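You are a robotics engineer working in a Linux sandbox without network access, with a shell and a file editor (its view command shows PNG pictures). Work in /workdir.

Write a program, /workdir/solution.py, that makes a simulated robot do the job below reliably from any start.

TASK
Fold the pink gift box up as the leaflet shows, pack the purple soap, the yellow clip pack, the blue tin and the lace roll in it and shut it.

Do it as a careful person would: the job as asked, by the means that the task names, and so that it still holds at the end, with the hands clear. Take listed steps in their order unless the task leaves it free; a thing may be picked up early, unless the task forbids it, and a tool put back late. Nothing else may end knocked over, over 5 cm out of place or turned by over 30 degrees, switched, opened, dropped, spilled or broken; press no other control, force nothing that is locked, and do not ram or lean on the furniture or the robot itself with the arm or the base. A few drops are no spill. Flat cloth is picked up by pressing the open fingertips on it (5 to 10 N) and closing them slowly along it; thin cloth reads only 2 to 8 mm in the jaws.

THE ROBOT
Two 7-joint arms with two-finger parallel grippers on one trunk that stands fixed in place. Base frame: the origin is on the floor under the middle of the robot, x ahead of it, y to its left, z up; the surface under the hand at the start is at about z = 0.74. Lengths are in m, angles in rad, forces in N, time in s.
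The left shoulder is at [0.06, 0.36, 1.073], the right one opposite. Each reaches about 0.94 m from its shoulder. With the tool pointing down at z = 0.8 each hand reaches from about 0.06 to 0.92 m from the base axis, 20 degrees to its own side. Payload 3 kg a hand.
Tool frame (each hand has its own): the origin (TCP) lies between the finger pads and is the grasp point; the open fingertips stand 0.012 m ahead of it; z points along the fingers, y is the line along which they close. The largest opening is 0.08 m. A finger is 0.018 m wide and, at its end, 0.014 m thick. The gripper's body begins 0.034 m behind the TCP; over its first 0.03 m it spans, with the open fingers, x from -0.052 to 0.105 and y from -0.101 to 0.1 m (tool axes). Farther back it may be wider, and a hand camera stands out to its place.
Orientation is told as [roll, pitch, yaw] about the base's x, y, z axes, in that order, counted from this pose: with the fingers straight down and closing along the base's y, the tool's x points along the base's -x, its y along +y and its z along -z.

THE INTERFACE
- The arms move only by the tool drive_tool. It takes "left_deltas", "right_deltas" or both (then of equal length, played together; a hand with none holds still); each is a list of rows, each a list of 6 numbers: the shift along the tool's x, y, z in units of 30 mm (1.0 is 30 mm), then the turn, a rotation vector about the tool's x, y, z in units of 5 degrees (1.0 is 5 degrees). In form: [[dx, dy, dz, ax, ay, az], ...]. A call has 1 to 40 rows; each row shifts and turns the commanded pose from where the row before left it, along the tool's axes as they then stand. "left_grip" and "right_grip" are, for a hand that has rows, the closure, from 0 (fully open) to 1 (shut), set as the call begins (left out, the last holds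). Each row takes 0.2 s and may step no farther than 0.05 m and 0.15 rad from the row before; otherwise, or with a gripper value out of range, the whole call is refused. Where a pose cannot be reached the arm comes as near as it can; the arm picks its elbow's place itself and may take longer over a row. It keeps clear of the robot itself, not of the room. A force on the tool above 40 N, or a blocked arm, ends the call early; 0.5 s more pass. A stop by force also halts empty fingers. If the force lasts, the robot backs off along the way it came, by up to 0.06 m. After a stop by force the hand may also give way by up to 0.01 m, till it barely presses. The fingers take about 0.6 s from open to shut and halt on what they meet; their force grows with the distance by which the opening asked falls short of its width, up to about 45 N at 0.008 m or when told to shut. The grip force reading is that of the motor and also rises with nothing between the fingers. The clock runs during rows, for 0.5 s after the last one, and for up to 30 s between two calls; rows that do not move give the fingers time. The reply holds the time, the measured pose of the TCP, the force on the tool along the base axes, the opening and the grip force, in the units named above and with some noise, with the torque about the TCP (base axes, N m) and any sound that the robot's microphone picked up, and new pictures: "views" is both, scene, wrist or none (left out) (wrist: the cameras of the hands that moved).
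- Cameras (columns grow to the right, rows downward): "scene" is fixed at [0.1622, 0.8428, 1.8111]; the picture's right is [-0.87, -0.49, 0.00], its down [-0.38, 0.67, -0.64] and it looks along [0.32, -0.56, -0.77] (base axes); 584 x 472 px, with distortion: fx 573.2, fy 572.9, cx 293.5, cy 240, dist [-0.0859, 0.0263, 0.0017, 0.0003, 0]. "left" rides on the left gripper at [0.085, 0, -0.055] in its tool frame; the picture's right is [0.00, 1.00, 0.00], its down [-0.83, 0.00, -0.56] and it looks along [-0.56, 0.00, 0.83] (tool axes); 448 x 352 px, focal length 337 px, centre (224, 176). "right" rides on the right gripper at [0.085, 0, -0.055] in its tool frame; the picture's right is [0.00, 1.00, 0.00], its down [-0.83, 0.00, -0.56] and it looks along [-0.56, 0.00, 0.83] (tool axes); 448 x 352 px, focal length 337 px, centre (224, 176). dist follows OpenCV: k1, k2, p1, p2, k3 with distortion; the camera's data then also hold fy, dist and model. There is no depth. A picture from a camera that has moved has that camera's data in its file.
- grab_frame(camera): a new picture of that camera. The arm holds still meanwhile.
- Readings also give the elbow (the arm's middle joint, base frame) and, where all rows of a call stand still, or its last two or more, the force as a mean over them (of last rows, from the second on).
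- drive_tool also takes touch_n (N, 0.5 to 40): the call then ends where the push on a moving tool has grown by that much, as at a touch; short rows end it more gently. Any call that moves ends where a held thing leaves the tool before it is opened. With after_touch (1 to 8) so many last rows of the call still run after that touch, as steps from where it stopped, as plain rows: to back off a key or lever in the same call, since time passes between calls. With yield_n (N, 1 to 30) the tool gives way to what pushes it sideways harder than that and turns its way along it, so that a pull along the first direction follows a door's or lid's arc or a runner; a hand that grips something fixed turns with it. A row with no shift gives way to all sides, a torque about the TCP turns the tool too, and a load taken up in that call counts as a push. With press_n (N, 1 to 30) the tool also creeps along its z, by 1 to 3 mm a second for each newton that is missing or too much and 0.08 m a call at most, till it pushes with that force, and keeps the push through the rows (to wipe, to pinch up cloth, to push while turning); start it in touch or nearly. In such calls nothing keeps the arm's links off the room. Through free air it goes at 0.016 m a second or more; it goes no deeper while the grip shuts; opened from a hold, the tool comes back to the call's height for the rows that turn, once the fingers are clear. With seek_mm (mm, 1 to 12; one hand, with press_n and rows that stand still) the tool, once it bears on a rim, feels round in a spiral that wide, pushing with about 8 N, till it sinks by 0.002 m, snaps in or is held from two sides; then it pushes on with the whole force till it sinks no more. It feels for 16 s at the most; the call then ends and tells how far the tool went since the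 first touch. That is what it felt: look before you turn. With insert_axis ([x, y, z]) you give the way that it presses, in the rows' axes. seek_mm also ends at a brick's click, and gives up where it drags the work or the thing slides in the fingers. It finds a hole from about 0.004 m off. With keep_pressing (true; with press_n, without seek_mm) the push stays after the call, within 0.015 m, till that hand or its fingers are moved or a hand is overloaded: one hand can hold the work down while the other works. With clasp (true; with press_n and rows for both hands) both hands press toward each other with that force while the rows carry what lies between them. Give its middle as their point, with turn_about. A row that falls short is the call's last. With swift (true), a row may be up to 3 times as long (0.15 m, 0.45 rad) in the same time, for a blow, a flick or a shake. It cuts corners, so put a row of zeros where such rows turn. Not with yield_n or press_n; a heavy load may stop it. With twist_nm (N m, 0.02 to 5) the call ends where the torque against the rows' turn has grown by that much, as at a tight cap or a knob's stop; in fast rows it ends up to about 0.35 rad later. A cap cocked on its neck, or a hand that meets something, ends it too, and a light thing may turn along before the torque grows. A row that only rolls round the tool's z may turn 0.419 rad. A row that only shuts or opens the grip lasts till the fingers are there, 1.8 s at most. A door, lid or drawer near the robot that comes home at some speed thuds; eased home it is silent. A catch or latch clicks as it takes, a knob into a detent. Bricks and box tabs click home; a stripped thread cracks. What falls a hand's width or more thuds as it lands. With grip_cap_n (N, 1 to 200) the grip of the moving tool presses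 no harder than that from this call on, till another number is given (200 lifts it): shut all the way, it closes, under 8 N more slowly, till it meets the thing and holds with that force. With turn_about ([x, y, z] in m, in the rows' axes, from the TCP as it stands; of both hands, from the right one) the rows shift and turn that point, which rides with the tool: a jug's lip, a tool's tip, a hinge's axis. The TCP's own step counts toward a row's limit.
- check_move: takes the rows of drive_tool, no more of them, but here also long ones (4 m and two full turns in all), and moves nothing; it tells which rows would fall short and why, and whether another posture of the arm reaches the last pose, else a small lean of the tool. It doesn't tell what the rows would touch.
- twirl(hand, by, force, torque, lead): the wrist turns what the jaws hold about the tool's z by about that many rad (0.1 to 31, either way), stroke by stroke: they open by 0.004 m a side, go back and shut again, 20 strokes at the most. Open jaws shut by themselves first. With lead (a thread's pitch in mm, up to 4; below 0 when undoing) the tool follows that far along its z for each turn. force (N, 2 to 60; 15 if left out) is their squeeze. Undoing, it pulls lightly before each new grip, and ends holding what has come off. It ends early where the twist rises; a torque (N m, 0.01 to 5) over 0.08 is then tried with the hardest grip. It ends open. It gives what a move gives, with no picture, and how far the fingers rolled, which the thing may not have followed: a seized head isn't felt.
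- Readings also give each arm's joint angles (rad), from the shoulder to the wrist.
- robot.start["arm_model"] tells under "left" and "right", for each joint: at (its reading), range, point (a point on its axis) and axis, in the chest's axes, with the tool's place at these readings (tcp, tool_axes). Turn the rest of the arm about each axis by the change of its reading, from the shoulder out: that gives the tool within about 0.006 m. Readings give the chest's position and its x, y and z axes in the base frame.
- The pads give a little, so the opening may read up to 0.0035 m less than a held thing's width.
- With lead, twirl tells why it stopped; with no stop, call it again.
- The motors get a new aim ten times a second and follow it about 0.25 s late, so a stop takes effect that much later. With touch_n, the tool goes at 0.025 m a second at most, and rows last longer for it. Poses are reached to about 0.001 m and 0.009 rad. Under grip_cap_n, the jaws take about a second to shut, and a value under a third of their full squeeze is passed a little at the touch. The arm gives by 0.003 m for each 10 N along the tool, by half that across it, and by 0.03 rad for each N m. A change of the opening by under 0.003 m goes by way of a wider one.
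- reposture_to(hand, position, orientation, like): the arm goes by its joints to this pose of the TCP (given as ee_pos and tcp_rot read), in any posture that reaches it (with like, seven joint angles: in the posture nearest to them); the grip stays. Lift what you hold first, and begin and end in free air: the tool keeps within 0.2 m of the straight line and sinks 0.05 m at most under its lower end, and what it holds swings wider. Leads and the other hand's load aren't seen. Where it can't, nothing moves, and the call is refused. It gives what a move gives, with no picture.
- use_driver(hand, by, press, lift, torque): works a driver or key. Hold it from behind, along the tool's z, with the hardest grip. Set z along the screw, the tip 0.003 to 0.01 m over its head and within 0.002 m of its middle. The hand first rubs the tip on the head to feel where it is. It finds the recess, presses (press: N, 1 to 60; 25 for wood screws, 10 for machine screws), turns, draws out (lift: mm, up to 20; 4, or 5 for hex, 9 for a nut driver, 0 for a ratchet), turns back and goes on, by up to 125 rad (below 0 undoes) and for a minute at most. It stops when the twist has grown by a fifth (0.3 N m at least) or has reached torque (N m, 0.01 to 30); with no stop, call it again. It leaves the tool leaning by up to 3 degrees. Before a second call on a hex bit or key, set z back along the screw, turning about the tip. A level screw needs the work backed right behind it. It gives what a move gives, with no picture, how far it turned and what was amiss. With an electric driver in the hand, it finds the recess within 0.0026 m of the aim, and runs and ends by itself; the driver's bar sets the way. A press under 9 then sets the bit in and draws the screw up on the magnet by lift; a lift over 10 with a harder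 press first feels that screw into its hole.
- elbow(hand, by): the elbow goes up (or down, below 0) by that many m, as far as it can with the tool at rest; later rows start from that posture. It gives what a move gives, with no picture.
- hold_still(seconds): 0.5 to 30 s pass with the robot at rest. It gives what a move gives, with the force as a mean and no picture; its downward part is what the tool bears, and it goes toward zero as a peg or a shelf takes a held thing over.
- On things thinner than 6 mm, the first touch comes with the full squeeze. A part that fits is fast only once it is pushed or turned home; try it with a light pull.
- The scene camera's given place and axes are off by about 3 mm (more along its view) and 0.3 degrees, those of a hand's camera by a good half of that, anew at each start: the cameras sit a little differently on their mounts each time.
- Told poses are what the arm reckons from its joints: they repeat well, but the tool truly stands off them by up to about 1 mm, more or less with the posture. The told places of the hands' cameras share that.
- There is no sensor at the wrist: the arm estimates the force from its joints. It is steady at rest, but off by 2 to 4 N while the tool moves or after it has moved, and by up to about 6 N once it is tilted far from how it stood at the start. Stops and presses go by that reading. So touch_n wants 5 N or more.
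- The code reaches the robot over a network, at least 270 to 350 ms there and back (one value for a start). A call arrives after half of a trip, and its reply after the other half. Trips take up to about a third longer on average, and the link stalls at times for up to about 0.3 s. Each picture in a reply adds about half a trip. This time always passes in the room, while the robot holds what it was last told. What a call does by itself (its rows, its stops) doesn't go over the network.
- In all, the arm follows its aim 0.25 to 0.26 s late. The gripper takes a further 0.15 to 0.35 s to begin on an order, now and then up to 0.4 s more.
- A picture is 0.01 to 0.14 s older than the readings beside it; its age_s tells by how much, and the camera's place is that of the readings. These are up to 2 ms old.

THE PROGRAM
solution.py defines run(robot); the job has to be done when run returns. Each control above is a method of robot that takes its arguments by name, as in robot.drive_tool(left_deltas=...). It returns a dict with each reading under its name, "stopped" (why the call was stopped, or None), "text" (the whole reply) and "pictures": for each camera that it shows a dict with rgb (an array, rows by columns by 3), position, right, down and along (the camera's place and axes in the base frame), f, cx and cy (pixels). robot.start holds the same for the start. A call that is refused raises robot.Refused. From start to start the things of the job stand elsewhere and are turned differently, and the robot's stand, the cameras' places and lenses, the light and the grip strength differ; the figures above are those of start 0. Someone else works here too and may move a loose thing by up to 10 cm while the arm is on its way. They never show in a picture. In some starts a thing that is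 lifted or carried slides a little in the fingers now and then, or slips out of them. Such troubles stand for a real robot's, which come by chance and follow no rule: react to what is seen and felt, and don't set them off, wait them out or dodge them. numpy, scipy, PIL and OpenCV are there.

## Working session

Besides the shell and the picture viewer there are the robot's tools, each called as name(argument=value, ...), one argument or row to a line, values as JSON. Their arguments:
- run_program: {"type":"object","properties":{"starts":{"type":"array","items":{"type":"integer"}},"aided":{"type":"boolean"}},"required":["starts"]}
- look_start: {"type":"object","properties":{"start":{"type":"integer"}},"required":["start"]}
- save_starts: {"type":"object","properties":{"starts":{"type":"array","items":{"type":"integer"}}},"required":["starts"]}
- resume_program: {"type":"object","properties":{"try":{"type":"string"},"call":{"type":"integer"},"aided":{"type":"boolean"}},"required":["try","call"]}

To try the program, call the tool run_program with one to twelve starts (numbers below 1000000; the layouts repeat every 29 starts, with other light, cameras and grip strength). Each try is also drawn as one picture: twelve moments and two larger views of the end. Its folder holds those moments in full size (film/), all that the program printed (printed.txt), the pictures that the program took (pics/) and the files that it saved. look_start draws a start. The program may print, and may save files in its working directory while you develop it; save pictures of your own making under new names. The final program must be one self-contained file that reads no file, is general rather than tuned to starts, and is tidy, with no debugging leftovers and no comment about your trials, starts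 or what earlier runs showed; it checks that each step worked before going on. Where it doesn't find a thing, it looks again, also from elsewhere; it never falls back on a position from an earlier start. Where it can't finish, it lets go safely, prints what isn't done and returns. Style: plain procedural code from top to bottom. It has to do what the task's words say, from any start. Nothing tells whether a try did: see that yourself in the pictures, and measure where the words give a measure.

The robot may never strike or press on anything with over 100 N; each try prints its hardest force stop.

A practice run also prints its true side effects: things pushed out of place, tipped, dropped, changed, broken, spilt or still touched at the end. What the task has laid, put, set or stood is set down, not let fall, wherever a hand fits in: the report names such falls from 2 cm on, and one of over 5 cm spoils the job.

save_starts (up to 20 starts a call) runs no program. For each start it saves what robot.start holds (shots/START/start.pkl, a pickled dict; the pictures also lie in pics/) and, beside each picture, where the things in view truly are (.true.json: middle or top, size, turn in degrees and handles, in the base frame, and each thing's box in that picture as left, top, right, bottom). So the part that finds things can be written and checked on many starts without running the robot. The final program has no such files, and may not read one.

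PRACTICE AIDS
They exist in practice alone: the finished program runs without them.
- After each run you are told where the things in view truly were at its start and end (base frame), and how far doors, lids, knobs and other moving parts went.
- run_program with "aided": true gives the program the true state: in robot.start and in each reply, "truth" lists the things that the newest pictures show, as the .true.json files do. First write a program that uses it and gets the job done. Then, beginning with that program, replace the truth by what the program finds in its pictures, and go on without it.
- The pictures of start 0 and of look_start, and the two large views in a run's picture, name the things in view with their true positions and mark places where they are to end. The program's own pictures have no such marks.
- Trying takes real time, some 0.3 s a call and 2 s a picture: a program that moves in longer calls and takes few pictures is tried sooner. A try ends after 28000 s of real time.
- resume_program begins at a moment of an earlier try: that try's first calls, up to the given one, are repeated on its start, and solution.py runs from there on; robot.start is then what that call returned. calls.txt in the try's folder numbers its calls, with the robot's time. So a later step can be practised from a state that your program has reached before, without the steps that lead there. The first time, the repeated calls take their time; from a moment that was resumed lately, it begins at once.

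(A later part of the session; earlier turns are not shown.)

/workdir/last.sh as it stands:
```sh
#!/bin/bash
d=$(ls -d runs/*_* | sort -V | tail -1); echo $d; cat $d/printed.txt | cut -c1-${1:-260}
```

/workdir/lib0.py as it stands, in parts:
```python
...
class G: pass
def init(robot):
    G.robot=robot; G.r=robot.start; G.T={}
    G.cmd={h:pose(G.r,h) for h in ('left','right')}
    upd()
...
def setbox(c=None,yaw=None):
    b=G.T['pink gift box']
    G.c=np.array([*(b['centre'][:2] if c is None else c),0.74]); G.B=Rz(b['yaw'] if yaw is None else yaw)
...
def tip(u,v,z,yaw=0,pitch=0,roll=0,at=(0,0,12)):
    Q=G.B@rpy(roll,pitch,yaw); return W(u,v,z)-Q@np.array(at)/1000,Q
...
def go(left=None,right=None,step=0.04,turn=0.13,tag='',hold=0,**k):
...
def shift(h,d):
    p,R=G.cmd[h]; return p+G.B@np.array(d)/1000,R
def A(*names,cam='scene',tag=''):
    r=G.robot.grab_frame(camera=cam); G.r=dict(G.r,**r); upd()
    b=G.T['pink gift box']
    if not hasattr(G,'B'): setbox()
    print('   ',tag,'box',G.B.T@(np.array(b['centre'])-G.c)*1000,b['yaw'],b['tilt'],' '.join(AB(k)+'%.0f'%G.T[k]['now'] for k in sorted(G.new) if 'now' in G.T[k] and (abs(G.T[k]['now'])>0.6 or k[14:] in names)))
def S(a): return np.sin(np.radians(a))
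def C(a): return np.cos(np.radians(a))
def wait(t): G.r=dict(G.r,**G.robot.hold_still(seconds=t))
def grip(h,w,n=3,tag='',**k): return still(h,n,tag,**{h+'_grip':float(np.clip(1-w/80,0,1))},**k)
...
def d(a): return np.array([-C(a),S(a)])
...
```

resume_program(
  try="024_start2",
  call=99,
  aided=true,
)

```text
start 2: the program ran to its end; ended at 257 s after 12 calls; force stops 0; side effects: gift box front is still touched; gift box inner is still touched; picture: runs/028_start2/film.png
truly, at the start (base frame, m): pink gift box middle [0.531, 0.086, 0.741], turned -102.0 degrees; purple soap middle [0.638, -0.267, 0.757], turned 89.0 degrees; pink gift box inside top [0.533, 0.085, 0.743], turned -102.0 degrees; yellow clip pack middle [0.64, -0.183, 0.756], turned 89.0 degrees; blue tin middle [0.731, -0.184, 0.757], turned 89.0 degrees; lace roll middle [0.729, -0.268, 0.757], turned 89.0 degrees; pink gift box left back ear middle [0.644, 0.18, 0.741], turned to 0.0 degrees (shut 90.0, open 0.0); pink gift box left lid wing middle [0.729, 0.151, 0.741], turned to 0.0 degrees (shut 90.0, open 0.0); pink gift box back wall middle [0.62, 0.067, 0.741], turned to -0.0 degrees (shut 90.0, open 0.0); pink gift box left side middle [0.555, 0.199, 0.741], turned to 0.0 degrees (shut 90.0, open 0.0); pink gift box lid middle [0.704, 0.049, 0.741], turned to -0.0 degrees (shut 90.0, open 0.0); board of goods middle [0.682, -0.226, 0.744], turned 89.0 degrees; pink gift box right side middle [0.507, -0.028, 0.741], turned to 0.0 degrees (shut 90.0, open 0.0); pink gift box lid flap middle [0.784, 0.032, 0.741], turned to 0.0 degrees (shut 90.0, open 0.0); pink gift box left front ear middle [0.465, 0.218, 0.741], turned to -0.0 degrees (shut 90.0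, open 0.0); pink gift box right back ear middle [0.596, -0.047, 0.741], turned to 0.0 degrees (shut 90.0, open 0.0)
truly, at the end (base frame, m): pink gift box middle [0.54, 0.094, 0.742], turned -103.0 degrees; purple soap middle [0.638, -0.267, 0.757], turned 89.0 degrees; yellow clip pack middle [0.64, -0.183, 0.756], turned 89.0 degrees; lace roll middle [0.729, -0.268, 0.757], turned 89.0 degrees; pink gift box left front ear middle [0.492, 0.17, 0.767], turned to 90.0 degrees (shut 90.0, open 0.0); pink gift box front wall middle [0.475, 0.109, 0.766], turned to 90.6 degrees (shut 90.0, open 0.0); pink gift box inner wall middle [0.481, 0.108, 0.77], turned to 121.2 degrees (shut 90.0, open 0.0); pink gift box wall top middle [0.478, 0.109, 0.792], turned to 58.2 degrees (shut 90.0, open 0.0); pink gift box right front ear middle [0.464, 0.047, 0.767], turned to 90.0 degrees (shut 90.0, open 0.0); pink gift box left side middle [0.56, 0.185, 0.767], turned to 87.8 degrees (shut 90.0, open 0.0); pink gift box right side middle [0.519, 0.004, 0.767], turned to 87.8 degrees (shut 90.0, open 0.0); pink gift box left back ear middle [0.616, 0.144, 0.769], turned to 88.9 degrees (shut 90.0, open 0.0); pink gift box back wall middle [0.629, 0.074, 0.743], turned to -0.7 degrees (shut 90.0, open 0.0); pink gift box lid middle [0.713, 0.055, 0.743], turned to 0.0 degrees (shut 90.0, open 0.0); pink gift box left lid wing middle [0.739, 0.157, 0.743], turned to 0.4 degrees (shut 90.0, open 0.0); pink gift box right lid wing middle [0.692, -0.048, 0.743], turned to 0.5 degrees (shut 90.0, open 0.0)
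truly, parts that move: pink gift box left back ear turns from 90 (shut) to 0 (open) degrees: 0 at the start, 0 to 89 on the way, 88.9 at the end; pink gift box left lid wing turns from 90 (shut) to 0 (open) degrees: 0 at the start, 0 to 0.4 on the way, 0.4 at the end; pink gift box back wall turns from 90 (shut) to 0 (open) degrees: -0 at the start, -0.7 to -0 on the way, -0.7 at the end; pink gift box left side turns from 90 (shut) to 0 (open) degrees: 0 at the start, 0 to 87.8 on the way, 87.8 at the end; pink gift box lid turns from 90 (shut) to 0 (open) degrees: -0 at the start, -0 to 0.1 on the way, 0 at the end; pink gift box right side turns from 90 (shut) to 0 (open) degrees: 0 at the start, 0 to 90.1 on the way, 87.8 at the end; pink gift box lid flap turns from 90 (shut) to 0 (open) degrees: 0 at the start, 0 to 0 on the way, -0 at the end; pink gift box left front ear turns from 90 (shut) to 0 (open) degrees: -0 at the start, -0 to 90 on the way, 90 at the end
     box [0. 0. 2.] -103.0 0 FW=90 IW=117 LBE=89 LFE=90 LS=87 RBE=89 RS=90 WT=46
 t=243.2 | l [-51.  -58.8  14.4] F[-1.8 -0.1 -1. ] o18.6 | r [92.8 30.2 29.4] F[ 0.7 -0.4  0. ] o29.8
     box [0. 0. 1.] -103.0 0 FW=90 IW=120 LBE=89 LFE=90 LS=87 RBE=89 RS=87 WT=46
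 t=247.7 | l [-50.7 -58.6  14.4] F[-0.4 -0.4 -0.8] o18.6 | r [140.2 -60.4  80.8] F[-1.3  0.6  0.6] o80.0
 t=248.8 | l [-50.2 -58.8  14.2] F[ 1.7 -0.7 -0.7] o18.6 | r [111.9 -62.1  56. ] F[-0.4  1.6  1.1] o80.0
     box [0. 0. 1.] -103.0 0 FW=90 IW=120 LBE=89 LFE=90 LS=87 RFE=90 RS=87 WT=45
 t=251.0 | l [-51.2 -59.2  14.5] F[-0.9 -0.3 -2.4] o18.6 | r [ 70.  -62.1  75.5] F[-0.6 -0.5  0.4] o80.0
     box [1.  0.2 2. ] -103.0 0 FW=90 IW=120 LBE=89 LFE=90 LS=87 RFE=90 RS=87 WT=45
 t=253.7 | l [-50.8 -59.4  14.2] F[ 0.   0.4 -1.9] o8.6 | r [ 70.1 -61.9  75.3] F[-0.5 -0.6  0. ] o80.0
     box [1.  4.3 2. ] -103.0 1 FW=91 IW=122 LBE=89 LFE=90 LS=88 RFE=90 RS=88 WT=57
 t=255.9 | l [-49.7 -58.7  14.3] F[ 0.8  1.7 -2.1] o8.6 | r [112.9 -61.1  55.1] F[-0.5  0.8  0. ] o80.0
     box [1.  4.3 2. ] -103.0 1 BW=-1 FW=91 IW=121 LBE=89 LFE=90 LS=88 RFE=90 RS=88 WT=58
{'name': 'pink gift box inner wall', 'centre': [0.481, 0.108, 0.77], 'handles': [[0.481, 0.108, 0.754]], 'moves': 'turns', 'axis': [0.22, 0.97, 0.0], 'pivot': [0.481, 0.108, 0.794], 'now': 121.2, 'shut_open': [90.0, 0.0]}
{'name': 'pink gift box front wall', 'centre': [0.475, 0.109, 0.766], 'moves': 'turns', 'axis': [0.22, 0.97, 0.0], 'pivot': [0.475, 0.109, 0.742], 'now': 90.6, 'shut_open': [90.0, 0.0]}
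{'name': 'pink gift box wall top', 'centre': [0.478, 0.109, 0.792], 'moves': 'turns', 'axis': [0.22, 0.97, 0.0], 'pivot': [0.475, 0.109, 0.791], 'now': 58.1, 'shut_open': [90.0, 0.0]}
{'name': 'pink gift box back wall', 'centre': [0.629, 0.074, 0.743], 'moves': 'turns', 'axis': [-0.22, -0.97, 0.0], 'pivot': [0.605, 0.08, 0.743], 'now': -0.7, 'shut_open': [90.0, 0.0]}
```

```bash
cd /workdir; cat > tmp/mont.py <<'EOF'
import sys,glob
from PIL import Image
# usage: mont.py run cam cols scale [idx...]
run=sorted(glob.glob(f'/workdir/runs/{sys.argv[1]}*'))[-1]; cam=sys.argv[2]; cols=int(sys.argv[3]); sc=float(sys.argv[4])
fs=sorted(glob.glob(f'{run}/pics/*_{cam}.png')) if cam!='film' else sorted(glob.glob(f'{run}/film/*.png'))
if len(sys.argv)>5: fs=[fs[int(i)] for i in sys.argv[5:]]
ims=[Image.open(f) for f in fs]; w,h=[int(x*sc) for x in ims[0].size]
W=Image.new('RGB',(w*cols,h*((len(ims)+cols-1)//cols)))
for i,m in enumerate(ims): W.paste(m.resize((w,h),Image.LANCZOS),((i%cols)*w,(i//cols)*h))
W.save('/workdir/tmp/m1.png'); print([f.split('/')[-1] for f in fs])
EOF
python3 - <<'EOF'
from PIL import Image
import glob
fs=sorted(glob.glob('/workdir/runs/028_start2/pics/*_right.png')); print(fs)
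W=Image.new('RGB',(1344,1056))
for i,f in enumerate(fs[-4:]): W.paste(Image.open(f).rotate(180).resize((672,528),Image.LANCZOS),((i%2)*672,(i//2)*528))
W.save('/workdir/tmp/m1.png')
EOF
```

```text
['/workdir/runs/028_start2/pics/138_right.png', '/workdir/runs/028_start2/pics/140_right.png', '/workdir/runs/028_start2/pics/142_right.png', '/workdir/runs/028_start2/pics/144_right.png']
```

View /workdir/tmp/m1.png

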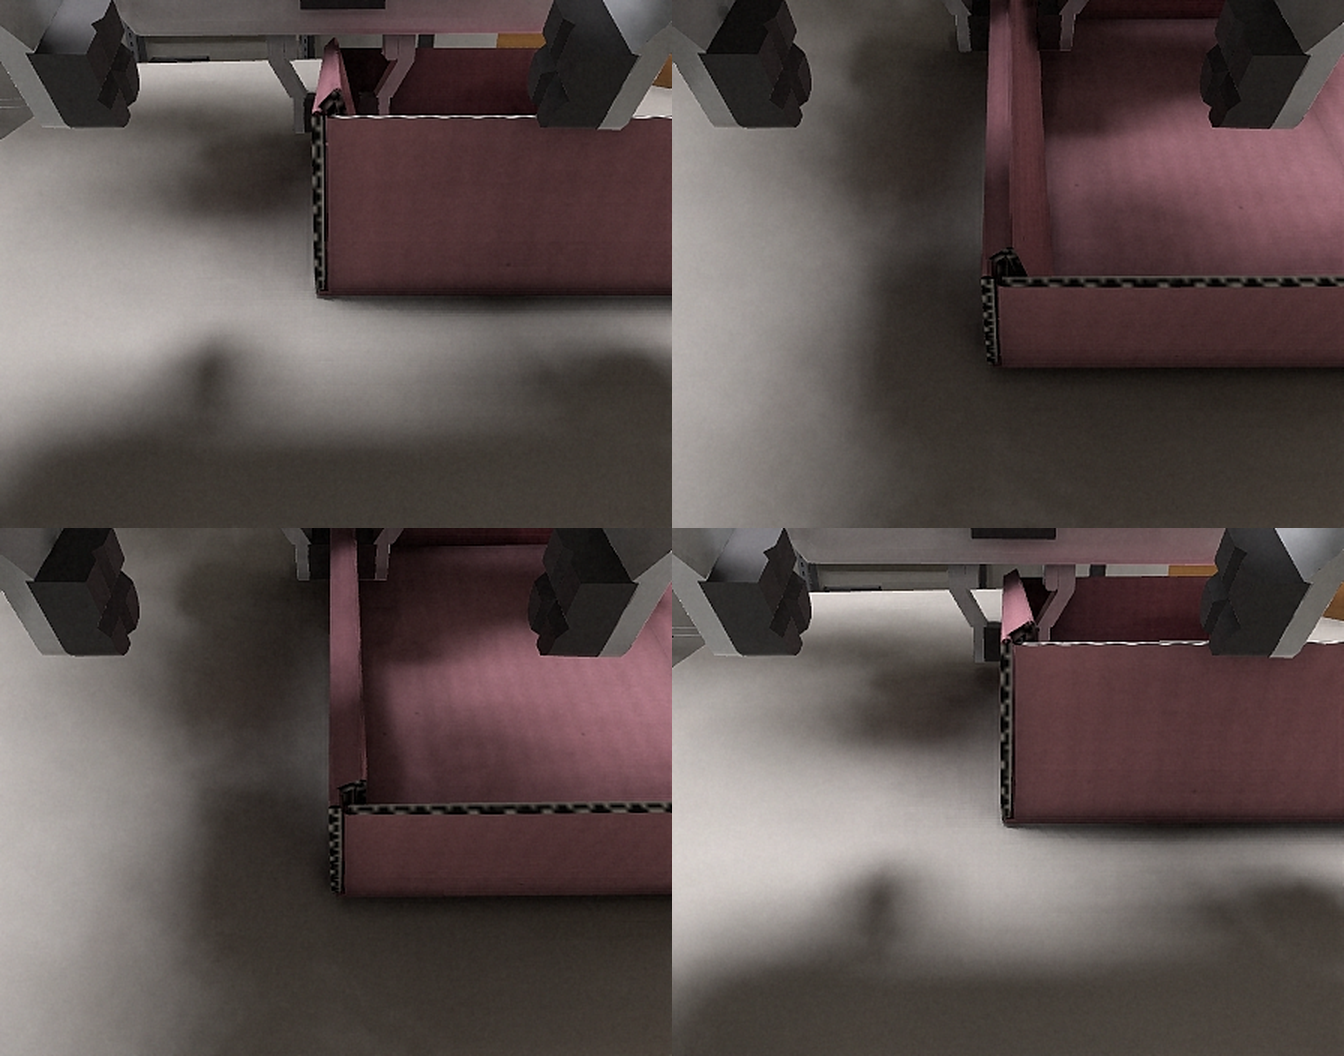

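```bash
cd /workdir; python3 - <<'EOF'
from PIL import Image
import glob
fs=sorted(glob.glob('/workdir/runs/028_start2/pics/*_right.png'))
cs=[(220,65),(222,175),(232,178),(230,68)]
W=Image.new('RGB',(1400,1000))
for i,(f,c) in enumerate(zip(fs[-4:],cs)):
    m=Image.open(f).rotate(180).crop((c[0]-35,c[1]-25,c[0]+35,c[1]+25)).point(lambda x:min(255,int(255*(x/255)**0.6)))
    W.paste(m.resize((700,500),Image.BICUBIC),((i%2)*700,(i//2)*500))
W.save('/workdir/tmp/m1.png')
EOF
```

```text
(no output)
```

View /workdir/tmp/m1.png

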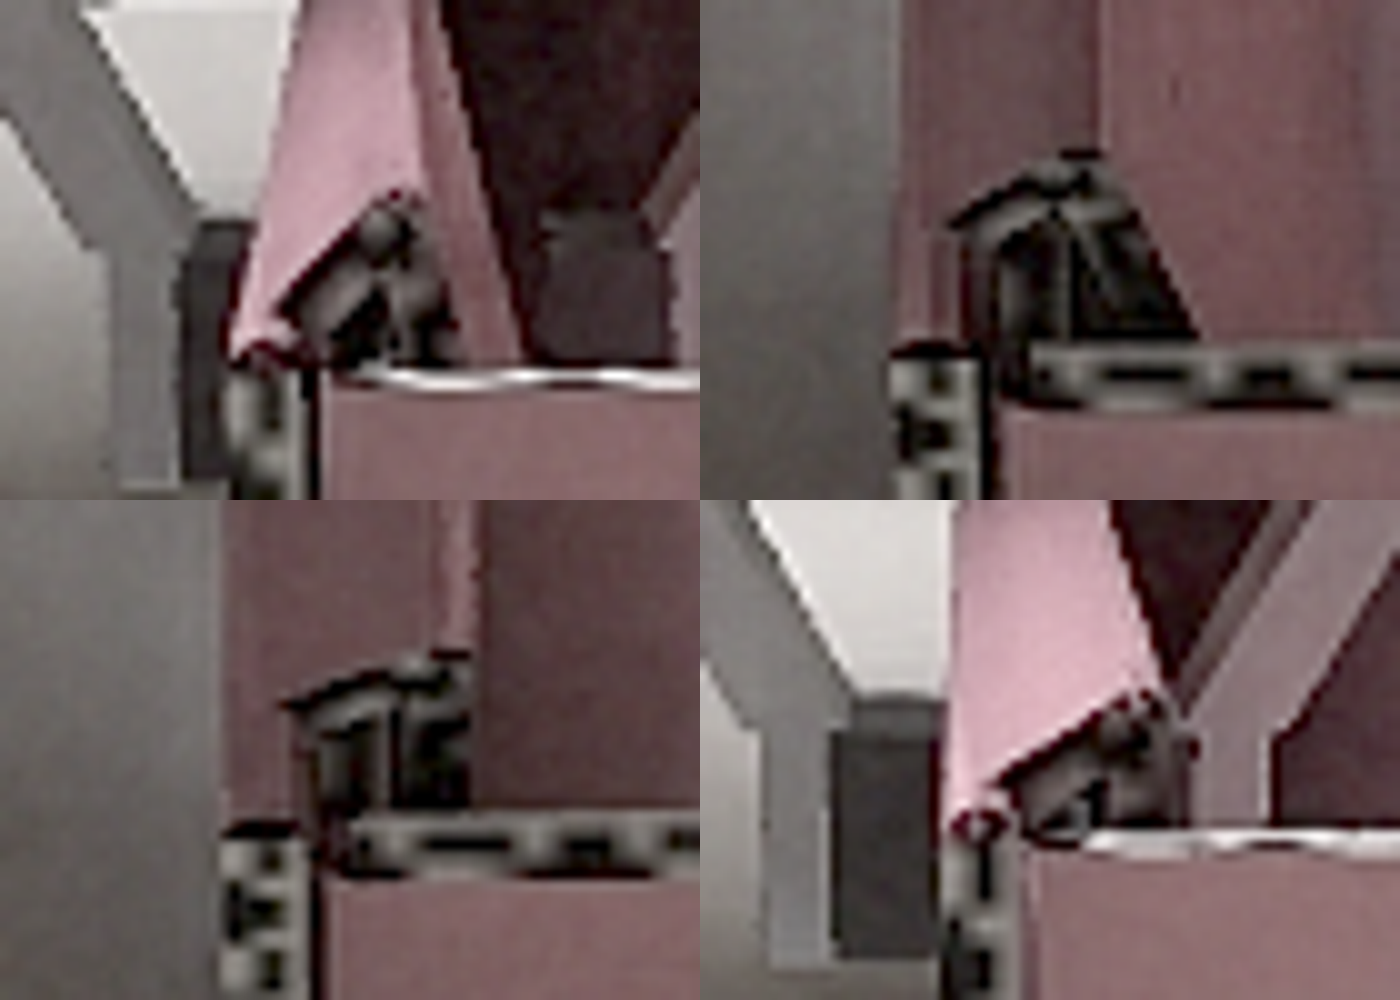

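```bash
cd /workdir; cat > e7.py <<'EOF'
def corner(b,r=40):
    a=min(92,max(0,(b-15)/1.4))
    c3=np.array([-66.7,1.5])+49*d(a)+6.5*d((a+b)/2)
    n=np.array([-S(b),-C(b)])
    if b<90:
        e=c3+47*d(b)+1.5*n
        return e[0],max(3,e[1]-7)
    return tuple(c3+r*d(b)+1.5*n)
def run(robot):
    init(robot);A(); setbox()
    K,H='left','right'; w=46
    h=lambda z: tip(80,0,z,180)
    k=lambda u,v,z,w=w: tip(u,v,z,0,0,-3 if z<30 else 0,at=(0,w/2+14,12))
    go(left=tip(-165,0,200,0),right=tip(165,0,200,180))
    go(**{H:h(90),K:k(-52,-185,100),H+'_grip':1,K+'_grip':1-w/80})
    go(**{H:h(8),K:k(-52,-183,8)},step=0.02)
    go(**{H:h(-4),K:k(-52,-180,0.3)},hold=2,step=0.004,tag='hold');A()
    go(**{K:k(-52,-168,0.3)},step=0.003,hold=2,tag='preload')
    go(**{K:[k(-52,-122.2-46*C(a),0.3+0.87*46*S(a)) for a in range(4,69,4)]},hold=15);A()
    go(**{K:[k(-52,-160,40),k(-52,-178,30),k(-52,-178,3)]},step=0.01);A()
    for b0,b1 in ((15,60),(60,90),(90,140),(140,180)):
        go(**{K:[k(-52,*corner(b)) for b in range(b0+5,b1+1,5)]});A()
    v,z=corner(180)
    go(**{K:k(-52,v,38)},step=0.004);A()
    go(**{K:tip(-52,-69+15,38,0),K+'_grip':1-30/80},step=0.003,hold=2);A()
    go(**{K:tip(-52,-69+15,14,0)},step=0.004);A()
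    go(**{K:tip(-52,-69+9,14,0),K+'_grip':1-18/80},step=0.002,hold=2);A()
    go(**{K:tip(-52,-63.5,14,0),K+'_grip':1-10/80},step=0.002,hold=3);A()
    wait(5);A()
    grip(K,40);A()
EOF
cat lib0.py e7.py > solution.py
```

```text
(no output)
```

run_program(
  starts=[2],
  aided=true,
)

```text
start 2: the program ran to its end; ended at 56 s after 33 calls; force stops 0; side effects: gift box is still touched; picture: runs/029_start2/film.png
truly, at the start (base frame, m): pink gift box middle [0.531, 0.086, 0.741], turned -102.0 degrees; purple soap middle [0.638, -0.267, 0.757], turned 89.0 degrees; pink gift box inside top [0.533, 0.085, 0.743], turned -102.0 degrees; yellow clip pack middle [0.64, -0.183, 0.756], turned 89.0 degrees; blue tin middle [0.731, -0.184, 0.757], turned 89.0 degrees; lace roll middle [0.729, -0.268, 0.757], turned 89.0 degrees; pink gift box left back ear middle [0.644, 0.18, 0.741], turned to 0.0 degrees (shut 90.0, open 0.0); pink gift box left lid wing middle [0.729, 0.151, 0.741], turned to 0.0 degrees (shut 90.0, open 0.0); pink gift box back wall middle [0.62, 0.067, 0.741], turned to -0.0 degrees (shut 90.0, open 0.0); pink gift box left side middle [0.555, 0.199, 0.741], turned to 0.0 degrees (shut 90.0, open 0.0); pink gift box lid middle [0.704, 0.049, 0.741], turned to -0.0 degrees (shut 90.0, open 0.0); board of goods middle [0.682, -0.226, 0.744], turned 89.0 degrees; pink gift box right side middle [0.507, -0.028, 0.741], turned to 0.0 degrees (shut 90.0, open 0.0); pink gift box lid flap middle [0.784, 0.032, 0.741], turned to 0.0 degrees (shut 90.0, open 0.0); pink gift box left front ear middle [0.465, 0.218, 0.741], turned to -0.0 degrees (shut 90.0, open 0.0); pink gift box right back ear middle [0.596, -0.047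, 0.741], turned to 0.0 degrees (shut 90.0, open 0.0)
truly, at the end (base frame, m): pink gift box middle [0.537, 0.085, 0.741], turned -104.0 degrees; pink gift box right side middle [0.509, -0.027, 0.742], turned to 0.1 degrees (shut 90.0, open 0.0); pink gift box front wall middle [0.449, 0.108, 0.742], turned to 0.4 degrees (shut 90.0, open 0.0); pink gift box wall top middle [0.422, 0.114, 0.742], turned to 4.8 degrees (shut 90.0, open 0.0); pink gift box left front ear middle [0.476, 0.22, 0.742], turned to -0.0 degrees (shut 90.0, open 0.0); pink gift box inner wall middle [0.396, 0.121, 0.75], turned to 12.7 degrees (shut 90.0, open 0.0); pink gift box right back ear middle [0.597, -0.049, 0.742], turned to 0.1 degrees (shut 90.0, open 0.0); pink gift box right front ear middle [0.419, -0.005, 0.742], turned to 0.0 degrees (shut 90.0, open 0.0); pink gift box left side middle [0.566, 0.198, 0.742], turned to 0.0 degrees (shut 90.0, open 0.0); pink gift box back wall middle [0.626, 0.063, 0.741], turned to 0.1 degrees (shut 90.0, open 0.0); pink gift box left back ear middle [0.654, 0.176, 0.742], turned to 0.1 degrees (shut 90.0, open 0.0); pink gift box right lid wing middle [0.686, -0.061, 0.742], turned to 0.0 degrees (shut 90.0, open 0.0); pink gift box lid middle [0.709, 0.042, 0.742], turned to -0.0 degrees (shut 90.0, open 0.0); pink gift box left lid wing middle [0.738, 0.143, 0.742], turned to 0.0 degrees (shut 90.0, open 0.0); pink gift box lid flap middle [0.788, 0.022, 0.742], turned to -0.0 degrees (shut 90.0, open 0.0); board of goods middle [0.682, -0.226, 0.744], turned 89.0 degrees
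truly, parts that move: pink gift box left back ear turns from 90 (shut) to 0 (open) degrees: 0 at the start, 0 to 0.1 on the way, 0.1 at the end; pink gift box left lid wing turns from 90 (shut) to 0 (open) degrees: 0 at the start, 0 to 0 on the way, 0 at the end; pink gift box back wall turns from 90 (shut) to 0 (open) degrees: -0 at the start, -0 to 0.1 on the way, 0.1 at the end; pink gift box left side turns from 90 (shut) to 0 (open) degrees: 0 at the start, 0 to 0 on the way, 0 at the end; pink gift box lid turns from 90 (shut) to 0 (open) degrees: -0 at the start, -0 to -0 on the way, -0 at the end; pink gift box right side turns from 90 (shut) to 0 (open) degrees: 0 at the start, 0 to 0.1 on the way, 0.1 at the end; pink gift box lid flap turns from 90 (shut) to 0 (open) degrees: 0 at the start, 0 to 0 on the way, -0 at the end; pink gift box left front ear turns from 90 (shut) to 0 (open) degrees: -0 at the start, -0 to -0 on the way, -0 at the end
     box [0. 0. 1.] -102.0 0 
 t=4.0 | l [-164.5    0.3  199.7] F[ 0.  -0.2 -0.3] o80.0 | r [165.    0.5 200. ] F[0.5 0.6 0.2] o80.0
 t=6.2 | l [ -52.4 -222.3  100.1] F[-0.6  1.5 -0.9] o46.0 | r [80.   0.9 89.4] F[0.6 0.2 0.1] o0.0
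 t=8.1 | l [ -52.4 -220.1    8.9] F[ 1.3  1.3 -0.2] o46.0 | r [80.3  0.8  8.2] F[-0.6 -1.1  1.5] o0.0
hold t=10.1 | l [ -52.5 -217.2    2.3] F[ 0.8  1.8 -1.3] o46.0 | r [79.9  1.4  2.3] F[ 4.2 -4.  16.4] o0.0
     box [-0.2  1.   1. ] -102.0 0 
preload t=12.8 | l [ -52.3 -207.8    2.3] F[ -2.5 -11.    4.6] o44.5 | r [79.7  1.9  2.4] F[ 3.2 -2.3 15.1] o0.0
 t=20.0 | l [ -54.8 -180.8   38.7] F[ -7.7 -13.8   9. ] o43.9 | r [81.2  6.2  2.4] F[ 5.   7.2 13.4] o0.0
     box [1.3 8.4 1. ] -104.0 0 IW=31 WT=17
 t=23.0 | l [ -52.4 -215.3    4.2] F[-0.5  0.3 -0.4] o46.0 | r [79.8  4.5  2.4] F[ 3.6  2.8 14.4] o0.0
     box [-0.5  7.1  1. ] -104.0 0 IW=13 WT=5
 t=26.1 | l [ -52.5 -174.4   65.1] F[-1.2 -0.8 -2.6] o46.0 | r [79.7  4.4  2.4] F[ 3.5  3.  13.4] o0.0
     box [-0.5  7.1  1. ] -104.0 0 IW=13 WT=5
 t=28.6 | l [ -52.  -136.1   86.2] F[0.5 0.6 0.3] o46.0 | r [79.7  4.3  2.4] F[ 3.9  2.2 14.3] o0.0
     box [-0.5  7.1  1. ] -104.0 0 IW=13 WT=5
 t=31.9 | l [-52.1 -71.3  82.2] F[-1.3 -1.9 -1.2] o46.0 | r [79.6  4.2  2.4] F[ 3.6  2.2 14. ] o0.0
     box [-0.3  6.1  1. ] -104.0 0 IW=13 WT=5
 t=34.8 | l [-51.7 -56.7  55.9] F[-0.3  0.6 -1.6] o46.0 | r [79.5  4.2  2.4] F[ 3.3  2.1 13.8] o0.0
     box [-0.3  6.1  1. ] -104.0 0 IW=13 WT=5
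 t=37.1 | l [-52.3 -57.1  37.1] F[-1.4  0.7 -1.6] o46.0 | r [79.5  4.1  2.4] F[ 3.   2.5 13. ] o0.0
     box [-0.3  6.1  1. ] -104.0 0 IW=13 WT=5
 t=39.2 | l [-52.3 -53.3  37.5] F[ 1.4 -2.2 -1.5] o30.0 | r [79.4  4.1  2.4] F[ 3.2  2.2 13.7] o0.0
     box [-0.3  6.1  1. ] -104.0 0 IW=13 WT=5
 t=42.0 | l [-51.4 -53.6  13.1] F[-1.7  1.1  1.1] o30.0 | r [79.4  4.1  2.4] F[ 3.1  2.2 13.4] o0.0
     box [-0.3  6.1  1. ] -104.0 0 IW=13 WT=5
 t=44.4 | l [-52.1 -59.8  13.8] F[-0.2  0.8 -1.6] o18.0 | r [79.4  4.   2.4] F[ 3.3  2.1 13.7] o0.0
     box [-0.3  6.1  1. ] -104.0 0 IW=13 WT=5
 t=46.7 | l [-52.  -63.   14.1] F[-1.   2.7 -1. ] o10.0 | r [79.6  3.8  2.5] F[ 3.2  2.1 13.5] o0.0
     box [-0.3  6.1  1. ] -104.0 0 IW=13 WT=5
     box [-0.3  6.1  1. ] -104.0 0 IW=13 WT=5
 t=55.3 | l [-52.  -63.1  13.7] F[-1.2  2.1  0.1] o40.0 | r [79.5  3.7  2.5] F[ 3.1  1.9 13.7] o0.0
     box [-0.3  6.1  1. ] -104.0 0 IW=13 WT=5
```

```bash
cd /workdir; ./last.sh 170
```

```text
runs/029_start2
     box [0. 0. 1.] -102.0 0 
 t=4.0 | l [-164.5    0.3  199.7] F[ 0.  -0.2 -0.3] o80.0 | r [165.    0.5 200. ] F[0.5 0.6 0.2] o80.0
 t=6.2 | l [ -52.4 -222.3  100.1] F[-0.6  1.5 -0.9] o46.0 | r [80.   0.9 89.4] F[0.6 0.2 0.1] o0.0
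 t=8.1 | l [ -52.4 -220.1    8.9] F[ 1.3  1.3 -0.2] o46.0 | r [80.3  0.8  8.2] F[-0.6 -1.1  1.5] o0.0
hold t=10.1 | l [ -52.5 -217.2    2.3] F[ 0.8  1.8 -1.3] o46.0 | r [79.9  1.4  2.3] F[ 4.2 -4.  16.4] o0.0
     box [-0.2  1.   1. ] -102.0 0 
preload t=12.8 | l [ -52.3 -207.8    2.3] F[ -2.5 -11.    4.6] o44.5 | r [79.7  1.9  2.4] F[ 3.2 -2.3 15.1] o0.0
 t=20.0 | l [ -54.8 -180.8   38.7] F[ -7.7 -13.8   9. ] o43.9 | r [81.2  6.2  2.4] F[ 5.   7.2 13.4] o0.0
     box [1.3 8.4 1. ] -104.0 0 IW=31 WT=17
 t=23.0 | l [ -52.4 -215.3    4.2] F[-0.5  0.3 -0.4] o46.0 | r [79.8  4.5  2.4] F[ 3.6  2.8 14.4] o0.0
     box [-0.5  7.1  1. ] -104.0 0 IW=13 WT=5
 t=26.1 | l [ -52.5 -174.4   65.1] F[-1.2 -0.8 -2.6] o46.0 | r [79.7  4.4  2.4] F[ 3.5  3.  13.4] o0.0
     box [-0.5  7.1  1. ] -104.0 0 IW=13 WT=5
 t=28.6 | l [ -52.  -136.1   86.2] F[0.5 0.6 0.3] o46.0 | r [79.7  4.3  2.4] F[ 3.9  2.2 14.3] o0.0
     box [-0.5  7.1  1. ] -104.0 0 IW=13 WT=5
 t=31.9 | l [-52.1 -71.3  82.2] F[-1.3 -1.9 -1.2] o46.0 | r [79.6  4.2  2.4] F[ 3.6  2.2 14. ] o0.0
     box [-0.3  6.1  1. ] -104.0 0 IW=13 WT=5
 t=34.8 | l [-51.7 -56.7  55.9] F[-0.3  0.6 -1.6] o46.0 | r [79.5  4.2  2.4] F[ 3.3  2.1 13.8] o0.0
     box [-0.3  6.1  1. ] -104.0 0 IW=13 WT=5
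 t=37.1 | l [-52.3 -57.1  37.1] F[-1.4  0.7 -1.6] o46.0 | r [79.5  4.1  2.4] F[ 3.   2.5 13. ] o0.0
     box [-0.3  6.1  1. ] -104.0 0 IW=13 WT=5
 t=39.2 | l [-52.3 -53.3  37.5] F[ 1.4 -2.2 -1.5] o30.0 | r [79.4  4.1  2.4] F[ 3.2  2.2 13.7] o0.0
     box [-0.3  6.1  1. ] -104.0 0 IW=13 WT=5
 t=42.0 | l [-51.4 -53.6  13.1] F[-1.7  1.1  1.1] o30.0 | r [79.4  4.1  2.4] F[ 3.1  2.2 13.4] o0.0
     box [-0.3  6.1  1. ] -104.0 0 IW=13 WT=5
 t=44.4 | l [-52.1 -59.8  13.8] F[-0.2  0.8 -1.6] o18.0 | r [79.4  4.   2.4] F[ 3.3  2.1 13.7] o0.0
     box [-0.3  6.1  1. ] -104.0 0 IW=13 WT=5
 t=46.7 | l [-52.  -63.   14.1] F[-1.   2.7 -1. ] o10.0 | r [79.6  3.8  2.5] F[ 3.2  2.1 13.5] o0.0
     box [-0.3  6.1  1. ] -104.0 0 IW=13 WT=5
     box [-0.3  6.1  1. ] -104.0 0 IW=13 WT=5
 t=55.3 | l [-52.  -63.1  13.7] F[-1.2  2.1  0.1] o40.0 | r [79.5  3.7  2.5] F[ 3.1  1.9 13.7] o0.0
     box [-0.3  6.1  1. ] -104.0 0 IW=13 WT=5
```

```bash
cd /workdir; sed -n 1,14p runs/029_start2/calls.txt | tr '\n' ';'; cat > e7.py <<'EOF'
def corner(b,r=40):
    a=min(92,max(0,(b-15)/1.4))
    c3=np.array([-66.7,1.5])+49*d(a)+6.5*d((a+b)/2)
    n=np.array([-S(b),-C(b)])
    if b<90:
        e=c3+47*d(b)+1.5*n
        return e[0],max(3,e[1]-7)
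    return tuple(c3+r*d(b)+1.5*n)
def run(robot):
    init(robot);A(); setbox()
    K,H='left','right'; w=46
    G.cmd[H]=shift(H,(0,0,-6))
    k=lambda u,v,z,w=w: tip(u,v,z,0,0,-3 if z<30 else 0,at=(0,w/2+14,12))
    go(**{K:k(-52,-165,3)},step=0.004);A()
    for b0,b1 in ((20,60),(60,90),(90,140),(140,180)):
        go(**{K:[k(-52,*corner(b)) for b in range(b0+5,b1+1,5)]});A()
    v,z=corner(180)
    go(**{K:k(-52,v,38)},step=0.004);A()
    go(**{K:tip(-52,-69+15,38,0),K+'_grip':1-30/80},step=0.003,hold=2);A()
    go(**{K:tip(-52,-69+15,14,0)},step=0.004);A()
    go(**{K:tip(-52,-69+9,14,0),K+'_grip':1-18/80},step=0.002,hold=2);A()
    go(**{K:tip(-52,-63.5,14,0),K+'_grip':1-10/80},step=0.002,hold=3);A()
    wait(5);A()
    grip(K,40);A()
EOF
cat lib0.py e7.py > solution.py
```

```text
1 0.2 s grab_frame;2 4.0 s drive_tool;3 6.2 s drive_tool;4 8.1 s drive_tool;5 10.1 s drive_tool;6 10.3 s grab_frame;7 12.8 s drive_tool;8 20.0 s drive_tool;9 20.3 s grab_frame;10 23.0 s drive_tool;11 23.4 s grab_frame;12 26.1 s drive_tool;13 26.5 s grab_frame;14 28.6 s drive_tool;
```

resume_program(
  try="029_start2",
  call=11,
  aided=true,
)

```text
start 2: the program ran to its end; ended at 59 s after 25 calls; force stops 0; side effects: gift box is still touched; gift box inner is still touched; picture: runs/030_start2/film.png
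truly, at the start (base frame, m): pink gift box middle [0.531, 0.086, 0.741], turned -102.0 degrees; purple soap middle [0.638, -0.267, 0.757], turned 89.0 degrees; pink gift box inside top [0.533, 0.085, 0.743], turned -102.0 degrees; yellow clip pack middle [0.64, -0.183, 0.756], turned 89.0 degrees; blue tin middle [0.731, -0.184, 0.757], turned 89.0 degrees; lace roll middle [0.729, -0.268, 0.757], turned 89.0 degrees; pink gift box left back ear middle [0.644, 0.18, 0.741], turned to 0.0 degrees (shut 90.0, open 0.0); pink gift box left lid wing middle [0.729, 0.151, 0.741], turned to 0.0 degrees (shut 90.0, open 0.0); pink gift box back wall middle [0.62, 0.067, 0.741], turned to -0.0 degrees (shut 90.0, open 0.0); pink gift box left side middle [0.555, 0.199, 0.741], turned to 0.0 degrees (shut 90.0, open 0.0); pink gift box lid middle [0.704, 0.049, 0.741], turned to -0.0 degrees (shut 90.0, open 0.0); board of goods middle [0.682, -0.226, 0.744], turned 89.0 degrees; pink gift box right side middle [0.507, -0.028, 0.741], turned to 0.0 degrees (shut 90.0, open 0.0); pink gift box lid flap middle [0.784, 0.032, 0.741], turned to 0.0 degrees (shut 90.0, open 0.0); pink gift box left front ear middle [0.465, 0.218, 0.741], turned to -0.0 degrees (shut 90.0, open 0.0); pink gift box right back ear middle [0.596, -0.047, 0.741], turned to 0.0 degrees (shut 90.0, open 0.0)
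truly, at the end (base frame, m): pink gift box middle [0.563, 0.062, 0.741], turned -129.0 degrees; pink gift box wall top middle [0.471, 0.135, 0.751], turned to 17.5 degrees (shut 90.0, open 0.0); pink gift box inner wall middle [0.488, 0.122, 0.752], turned to 153.8 degrees (shut 90.0, open 0.0); pink gift box front wall middle [0.492, 0.118, 0.745], turned to 8.8 degrees (shut 90.0, open 0.0); pink gift box right side middle [0.491, -0.029, 0.742], turned to 1.3 degrees (shut 90.0, open 0.0); pink gift box left front ear middle [0.564, 0.21, 0.742], turned to 0.0 degrees (shut 90.0, open 0.0); pink gift box right front ear middle [0.419, 0.029, 0.742], turned to 0.1 degrees (shut 90.0, open 0.0); pink gift box right back ear middle [0.562, -0.086, 0.742], turned to 0.1 degrees (shut 90.0, open 0.0); pink gift box back wall middle [0.634, 0.004, 0.742], turned to 0.1 degrees (shut 90.0, open 0.0); pink gift box left side middle [0.636, 0.152, 0.742], turned to 0.1 degrees (shut 90.0, open 0.0); pink gift box right lid wing middle [0.638, -0.133, 0.742], turned to 0.2 degrees (shut 90.0, open 0.0); pink gift box lid middle [0.702, -0.049, 0.742], turned to -0.1 degrees (shut 90.0, open 0.0); pink gift box left back ear middle [0.707, 0.095, 0.742], turned to 0.2 degrees (shut 90.0, open 0.0); pink gift box left lid wing middle [0.77, 0.031, 0.742], turned to 0.0 degrees (shut 90.0, open 0.0); pink gift box lid flap middle [0.765, -0.1, 0.742], turned to -0.2 degrees (shut 90.0, open 0.0); board of goods middle [0.667, -0.26, 0.744], turned 94.0 degrees
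truly, parts that move: pink gift box left back ear turns from 90 (shut) to 0 (open) degrees: 0 at the start, 0 to 0.2 on the way, 0.2 at the end; pink gift box left lid wing turns from 90 (shut) to 0 (open) degrees: 0 at the start, 0 to 0 on the way, 0 at the end; pink gift box back wall turns from 90 (shut) to 0 (open) degrees: -0 at the start, -0 to 0.1 on the way, 0.1 at the end; pink gift box left side turns from 90 (shut) to 0 (open) degrees: 0 at the start, 0 to 0.1 on the way, 0.1 at the end; pink gift box lid turns from 90 (shut) to 0 (open) degrees: -0 at the start, -0.1 to -0 on the way, -0.1 at the end; pink gift box right side turns from 90 (shut) to 0 (open) degrees: 0 at the start, 0 to 1.4 on the way, 1.3 at the end; pink gift box lid flap turns from 90 (shut) to 0 (open) degrees: 0 at the start, -0.2 to 0 on the way, -0.2 at the end; pink gift box left front ear turns from 90 (shut) to 0 (open) degrees: -0 at the start, -0 to -0 on the way, 0 at the end
     box [0. 0. 1.] -104.0 0 IW=13 WT=5
 t=26.2 | l [ -53.1 -204.1    4.8] F[-3.1 -6.1 -0.1] o45.1 | r [80.4  0.3  2.7] F[ 2.9  3.8 13.8] o0.0
     box [0.7 1.2 1. ] -105.0 0 IW=14 WT=5
 t=29.1 | l [ -51.8 -173.9   65.3] F[-1.8 -3.1 -2.8] o45.7 | r [80.   0.   2.6] F[ 2.6  3.7 13.4] o0.0
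     box [-0.5  1.9  1. ] -105.0 0 FW=24 IW=25
 t=31.6 | l [ -51.9 -138.    86.9] F[-0.9 -8.8  2.1] o44.9 | r [80.   0.3  2.6] F[ 1.5  3.9 12. ] o0.0
     box [0.2 3.2 1. ] -106.0 0 FW=45 IW=29
 t=34.9 | l [-54.6 -71.5  83.9] F[-7.1 -5.7  2.4] o45.4 | r [82.6  2.2  2.5] F[ 9.4  7.4 14. ] o0.0
     box [18.5 29.3  1. ] -126.0 0 FW=49 IW=42 RS=1 WT=23
 t=37.8 | l [-53.8 -56.9  60. ] F[-5. -6. 10.] o45.0 | r [80.4  0.9  2.4] F[ 5.5  5.1 12.7] o0.0
     box [17. 31.  1.] -129.0 0 FW=36 IW=85 RS=1 WT=24
 t=40.1 | l [-53.2 -55.5  38.5] F[-1.9  0.8  2.8] o46.0 | r [80.4  0.7  2.5] F[ 3.5  5.8 14.4] o0.0
     box [17. 31.  1.] -129.0 0 FW=28 IW=119 RS=1 WT=23
 t=42.2 | l [-51.7 -53.6  37.5] F[-0.9 -1.   1.9] o29.8 | r [80.4  0.5  2.5] F[ 3.4  5.6 13.9] o0.0
     box [17. 31.  1.] -129.0 0 FW=22 IW=122 RS=1 WT=20
 t=44.9 | l [-52.4 -54.1  13.9] F[-1.9 -1.6  4. ] o29.8 | r [80.3  0.4  2.5] F[ 3.5  5.2 14.5] o0.0
     box [17. 31.  1.] -129.0 0 FW=9 IW=152 RS=1 WT=20
 t=47.1 | l [-52.  -59.2  14.3] F[-2.1  4.5  3.5] o18.0 | r [80.  -0.4  2.4] F[ 2.7  4.2 14. ] o0.0
     box [17.2 30.1  1. ] -129.0 0 FW=7 IW=152 RS=1 WT=17
 t=49.5 | l [-52.1 -62.   14.2] F[-1.6  3.3  1.9] o10.2 | r [80.  -0.6  2.4] F[ 2.6  3.6 14. ] o0.0
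     box [17.2 30.1  1. ] -129.0 0 FW=4 IW=150 RS=1 WT=16
     box [16.3 29.8  1. ] -129.0 0 FW=4 IW=150 RS=1 WT=16
 t=58.1 | l [-52.  -62.5  13.9] F[ 0.5 -1.6  0.9] o39.8 | r [79.9 -0.8  2.4] F[ 2.2  2.9 14. ] o0.0
     box [16.3 29.8  1. ] -129.0 0 FW=9 IW=154 RS=1 WT=18
```

```bash
cd /workdir; cat > e7.py <<'EOF'
def run(robot):
    init(robot);A(); setbox()
    K,H='left','right'; w=46
    G.cmd[H]=tip(91.5,30,30,90,25) if False else G.cmd[H]
    k=lambda u,v,z,w=w: tip(u,v,z,0,0,0,at=(0,w/2+14,12))
    c2=np.array([-66.7,50.5])
    P=lambda R,b: k(-52,*(c2+R*d(b)+1.5*np.array([-S(b),-C(b)])))
    go(**{K:[P(R,135) for R in (40,30,20,15)]},step=0.005);A()
    go(**{K:[P(15,b) for b in (140,150,160)]},step=0.002);A()
    go(**{K:[P(15,b) for b in (170,180)]},step=0.002);A()
    for z in (50,48,46,44):
        go(**{K:k(-52,-52,z)},step=0.002,hold=2);A()
    wait(5);A()
    go(**{K:k(-52,-52,56)},step=0.002,hold=2);A()
    go(**{K:k(-52,-20,60)},step=0.006);A()
    go(**{K:k(-52,-20,38)},step=0.004);A()
    go(**{K:tip(-52,-69+15,38,0),K+'_grip':1-30/80},step=0.003,hold=2);A()
    go(**{K:tip(-52,-69+15,14,0)},step=0.004);A()
    go(**{K:tip(-52,-69+9,14,0),K+'_grip':1-18/80},step=0.002,hold=2);A()
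    go(**{K:tip(-52,-63.5,14,0),K+'_grip':1},step=0.002,hold=3);A()
    grip(K,40);A()
EOF
cat lib0.py e7.py > solution.py
```

```text
(no output)
```

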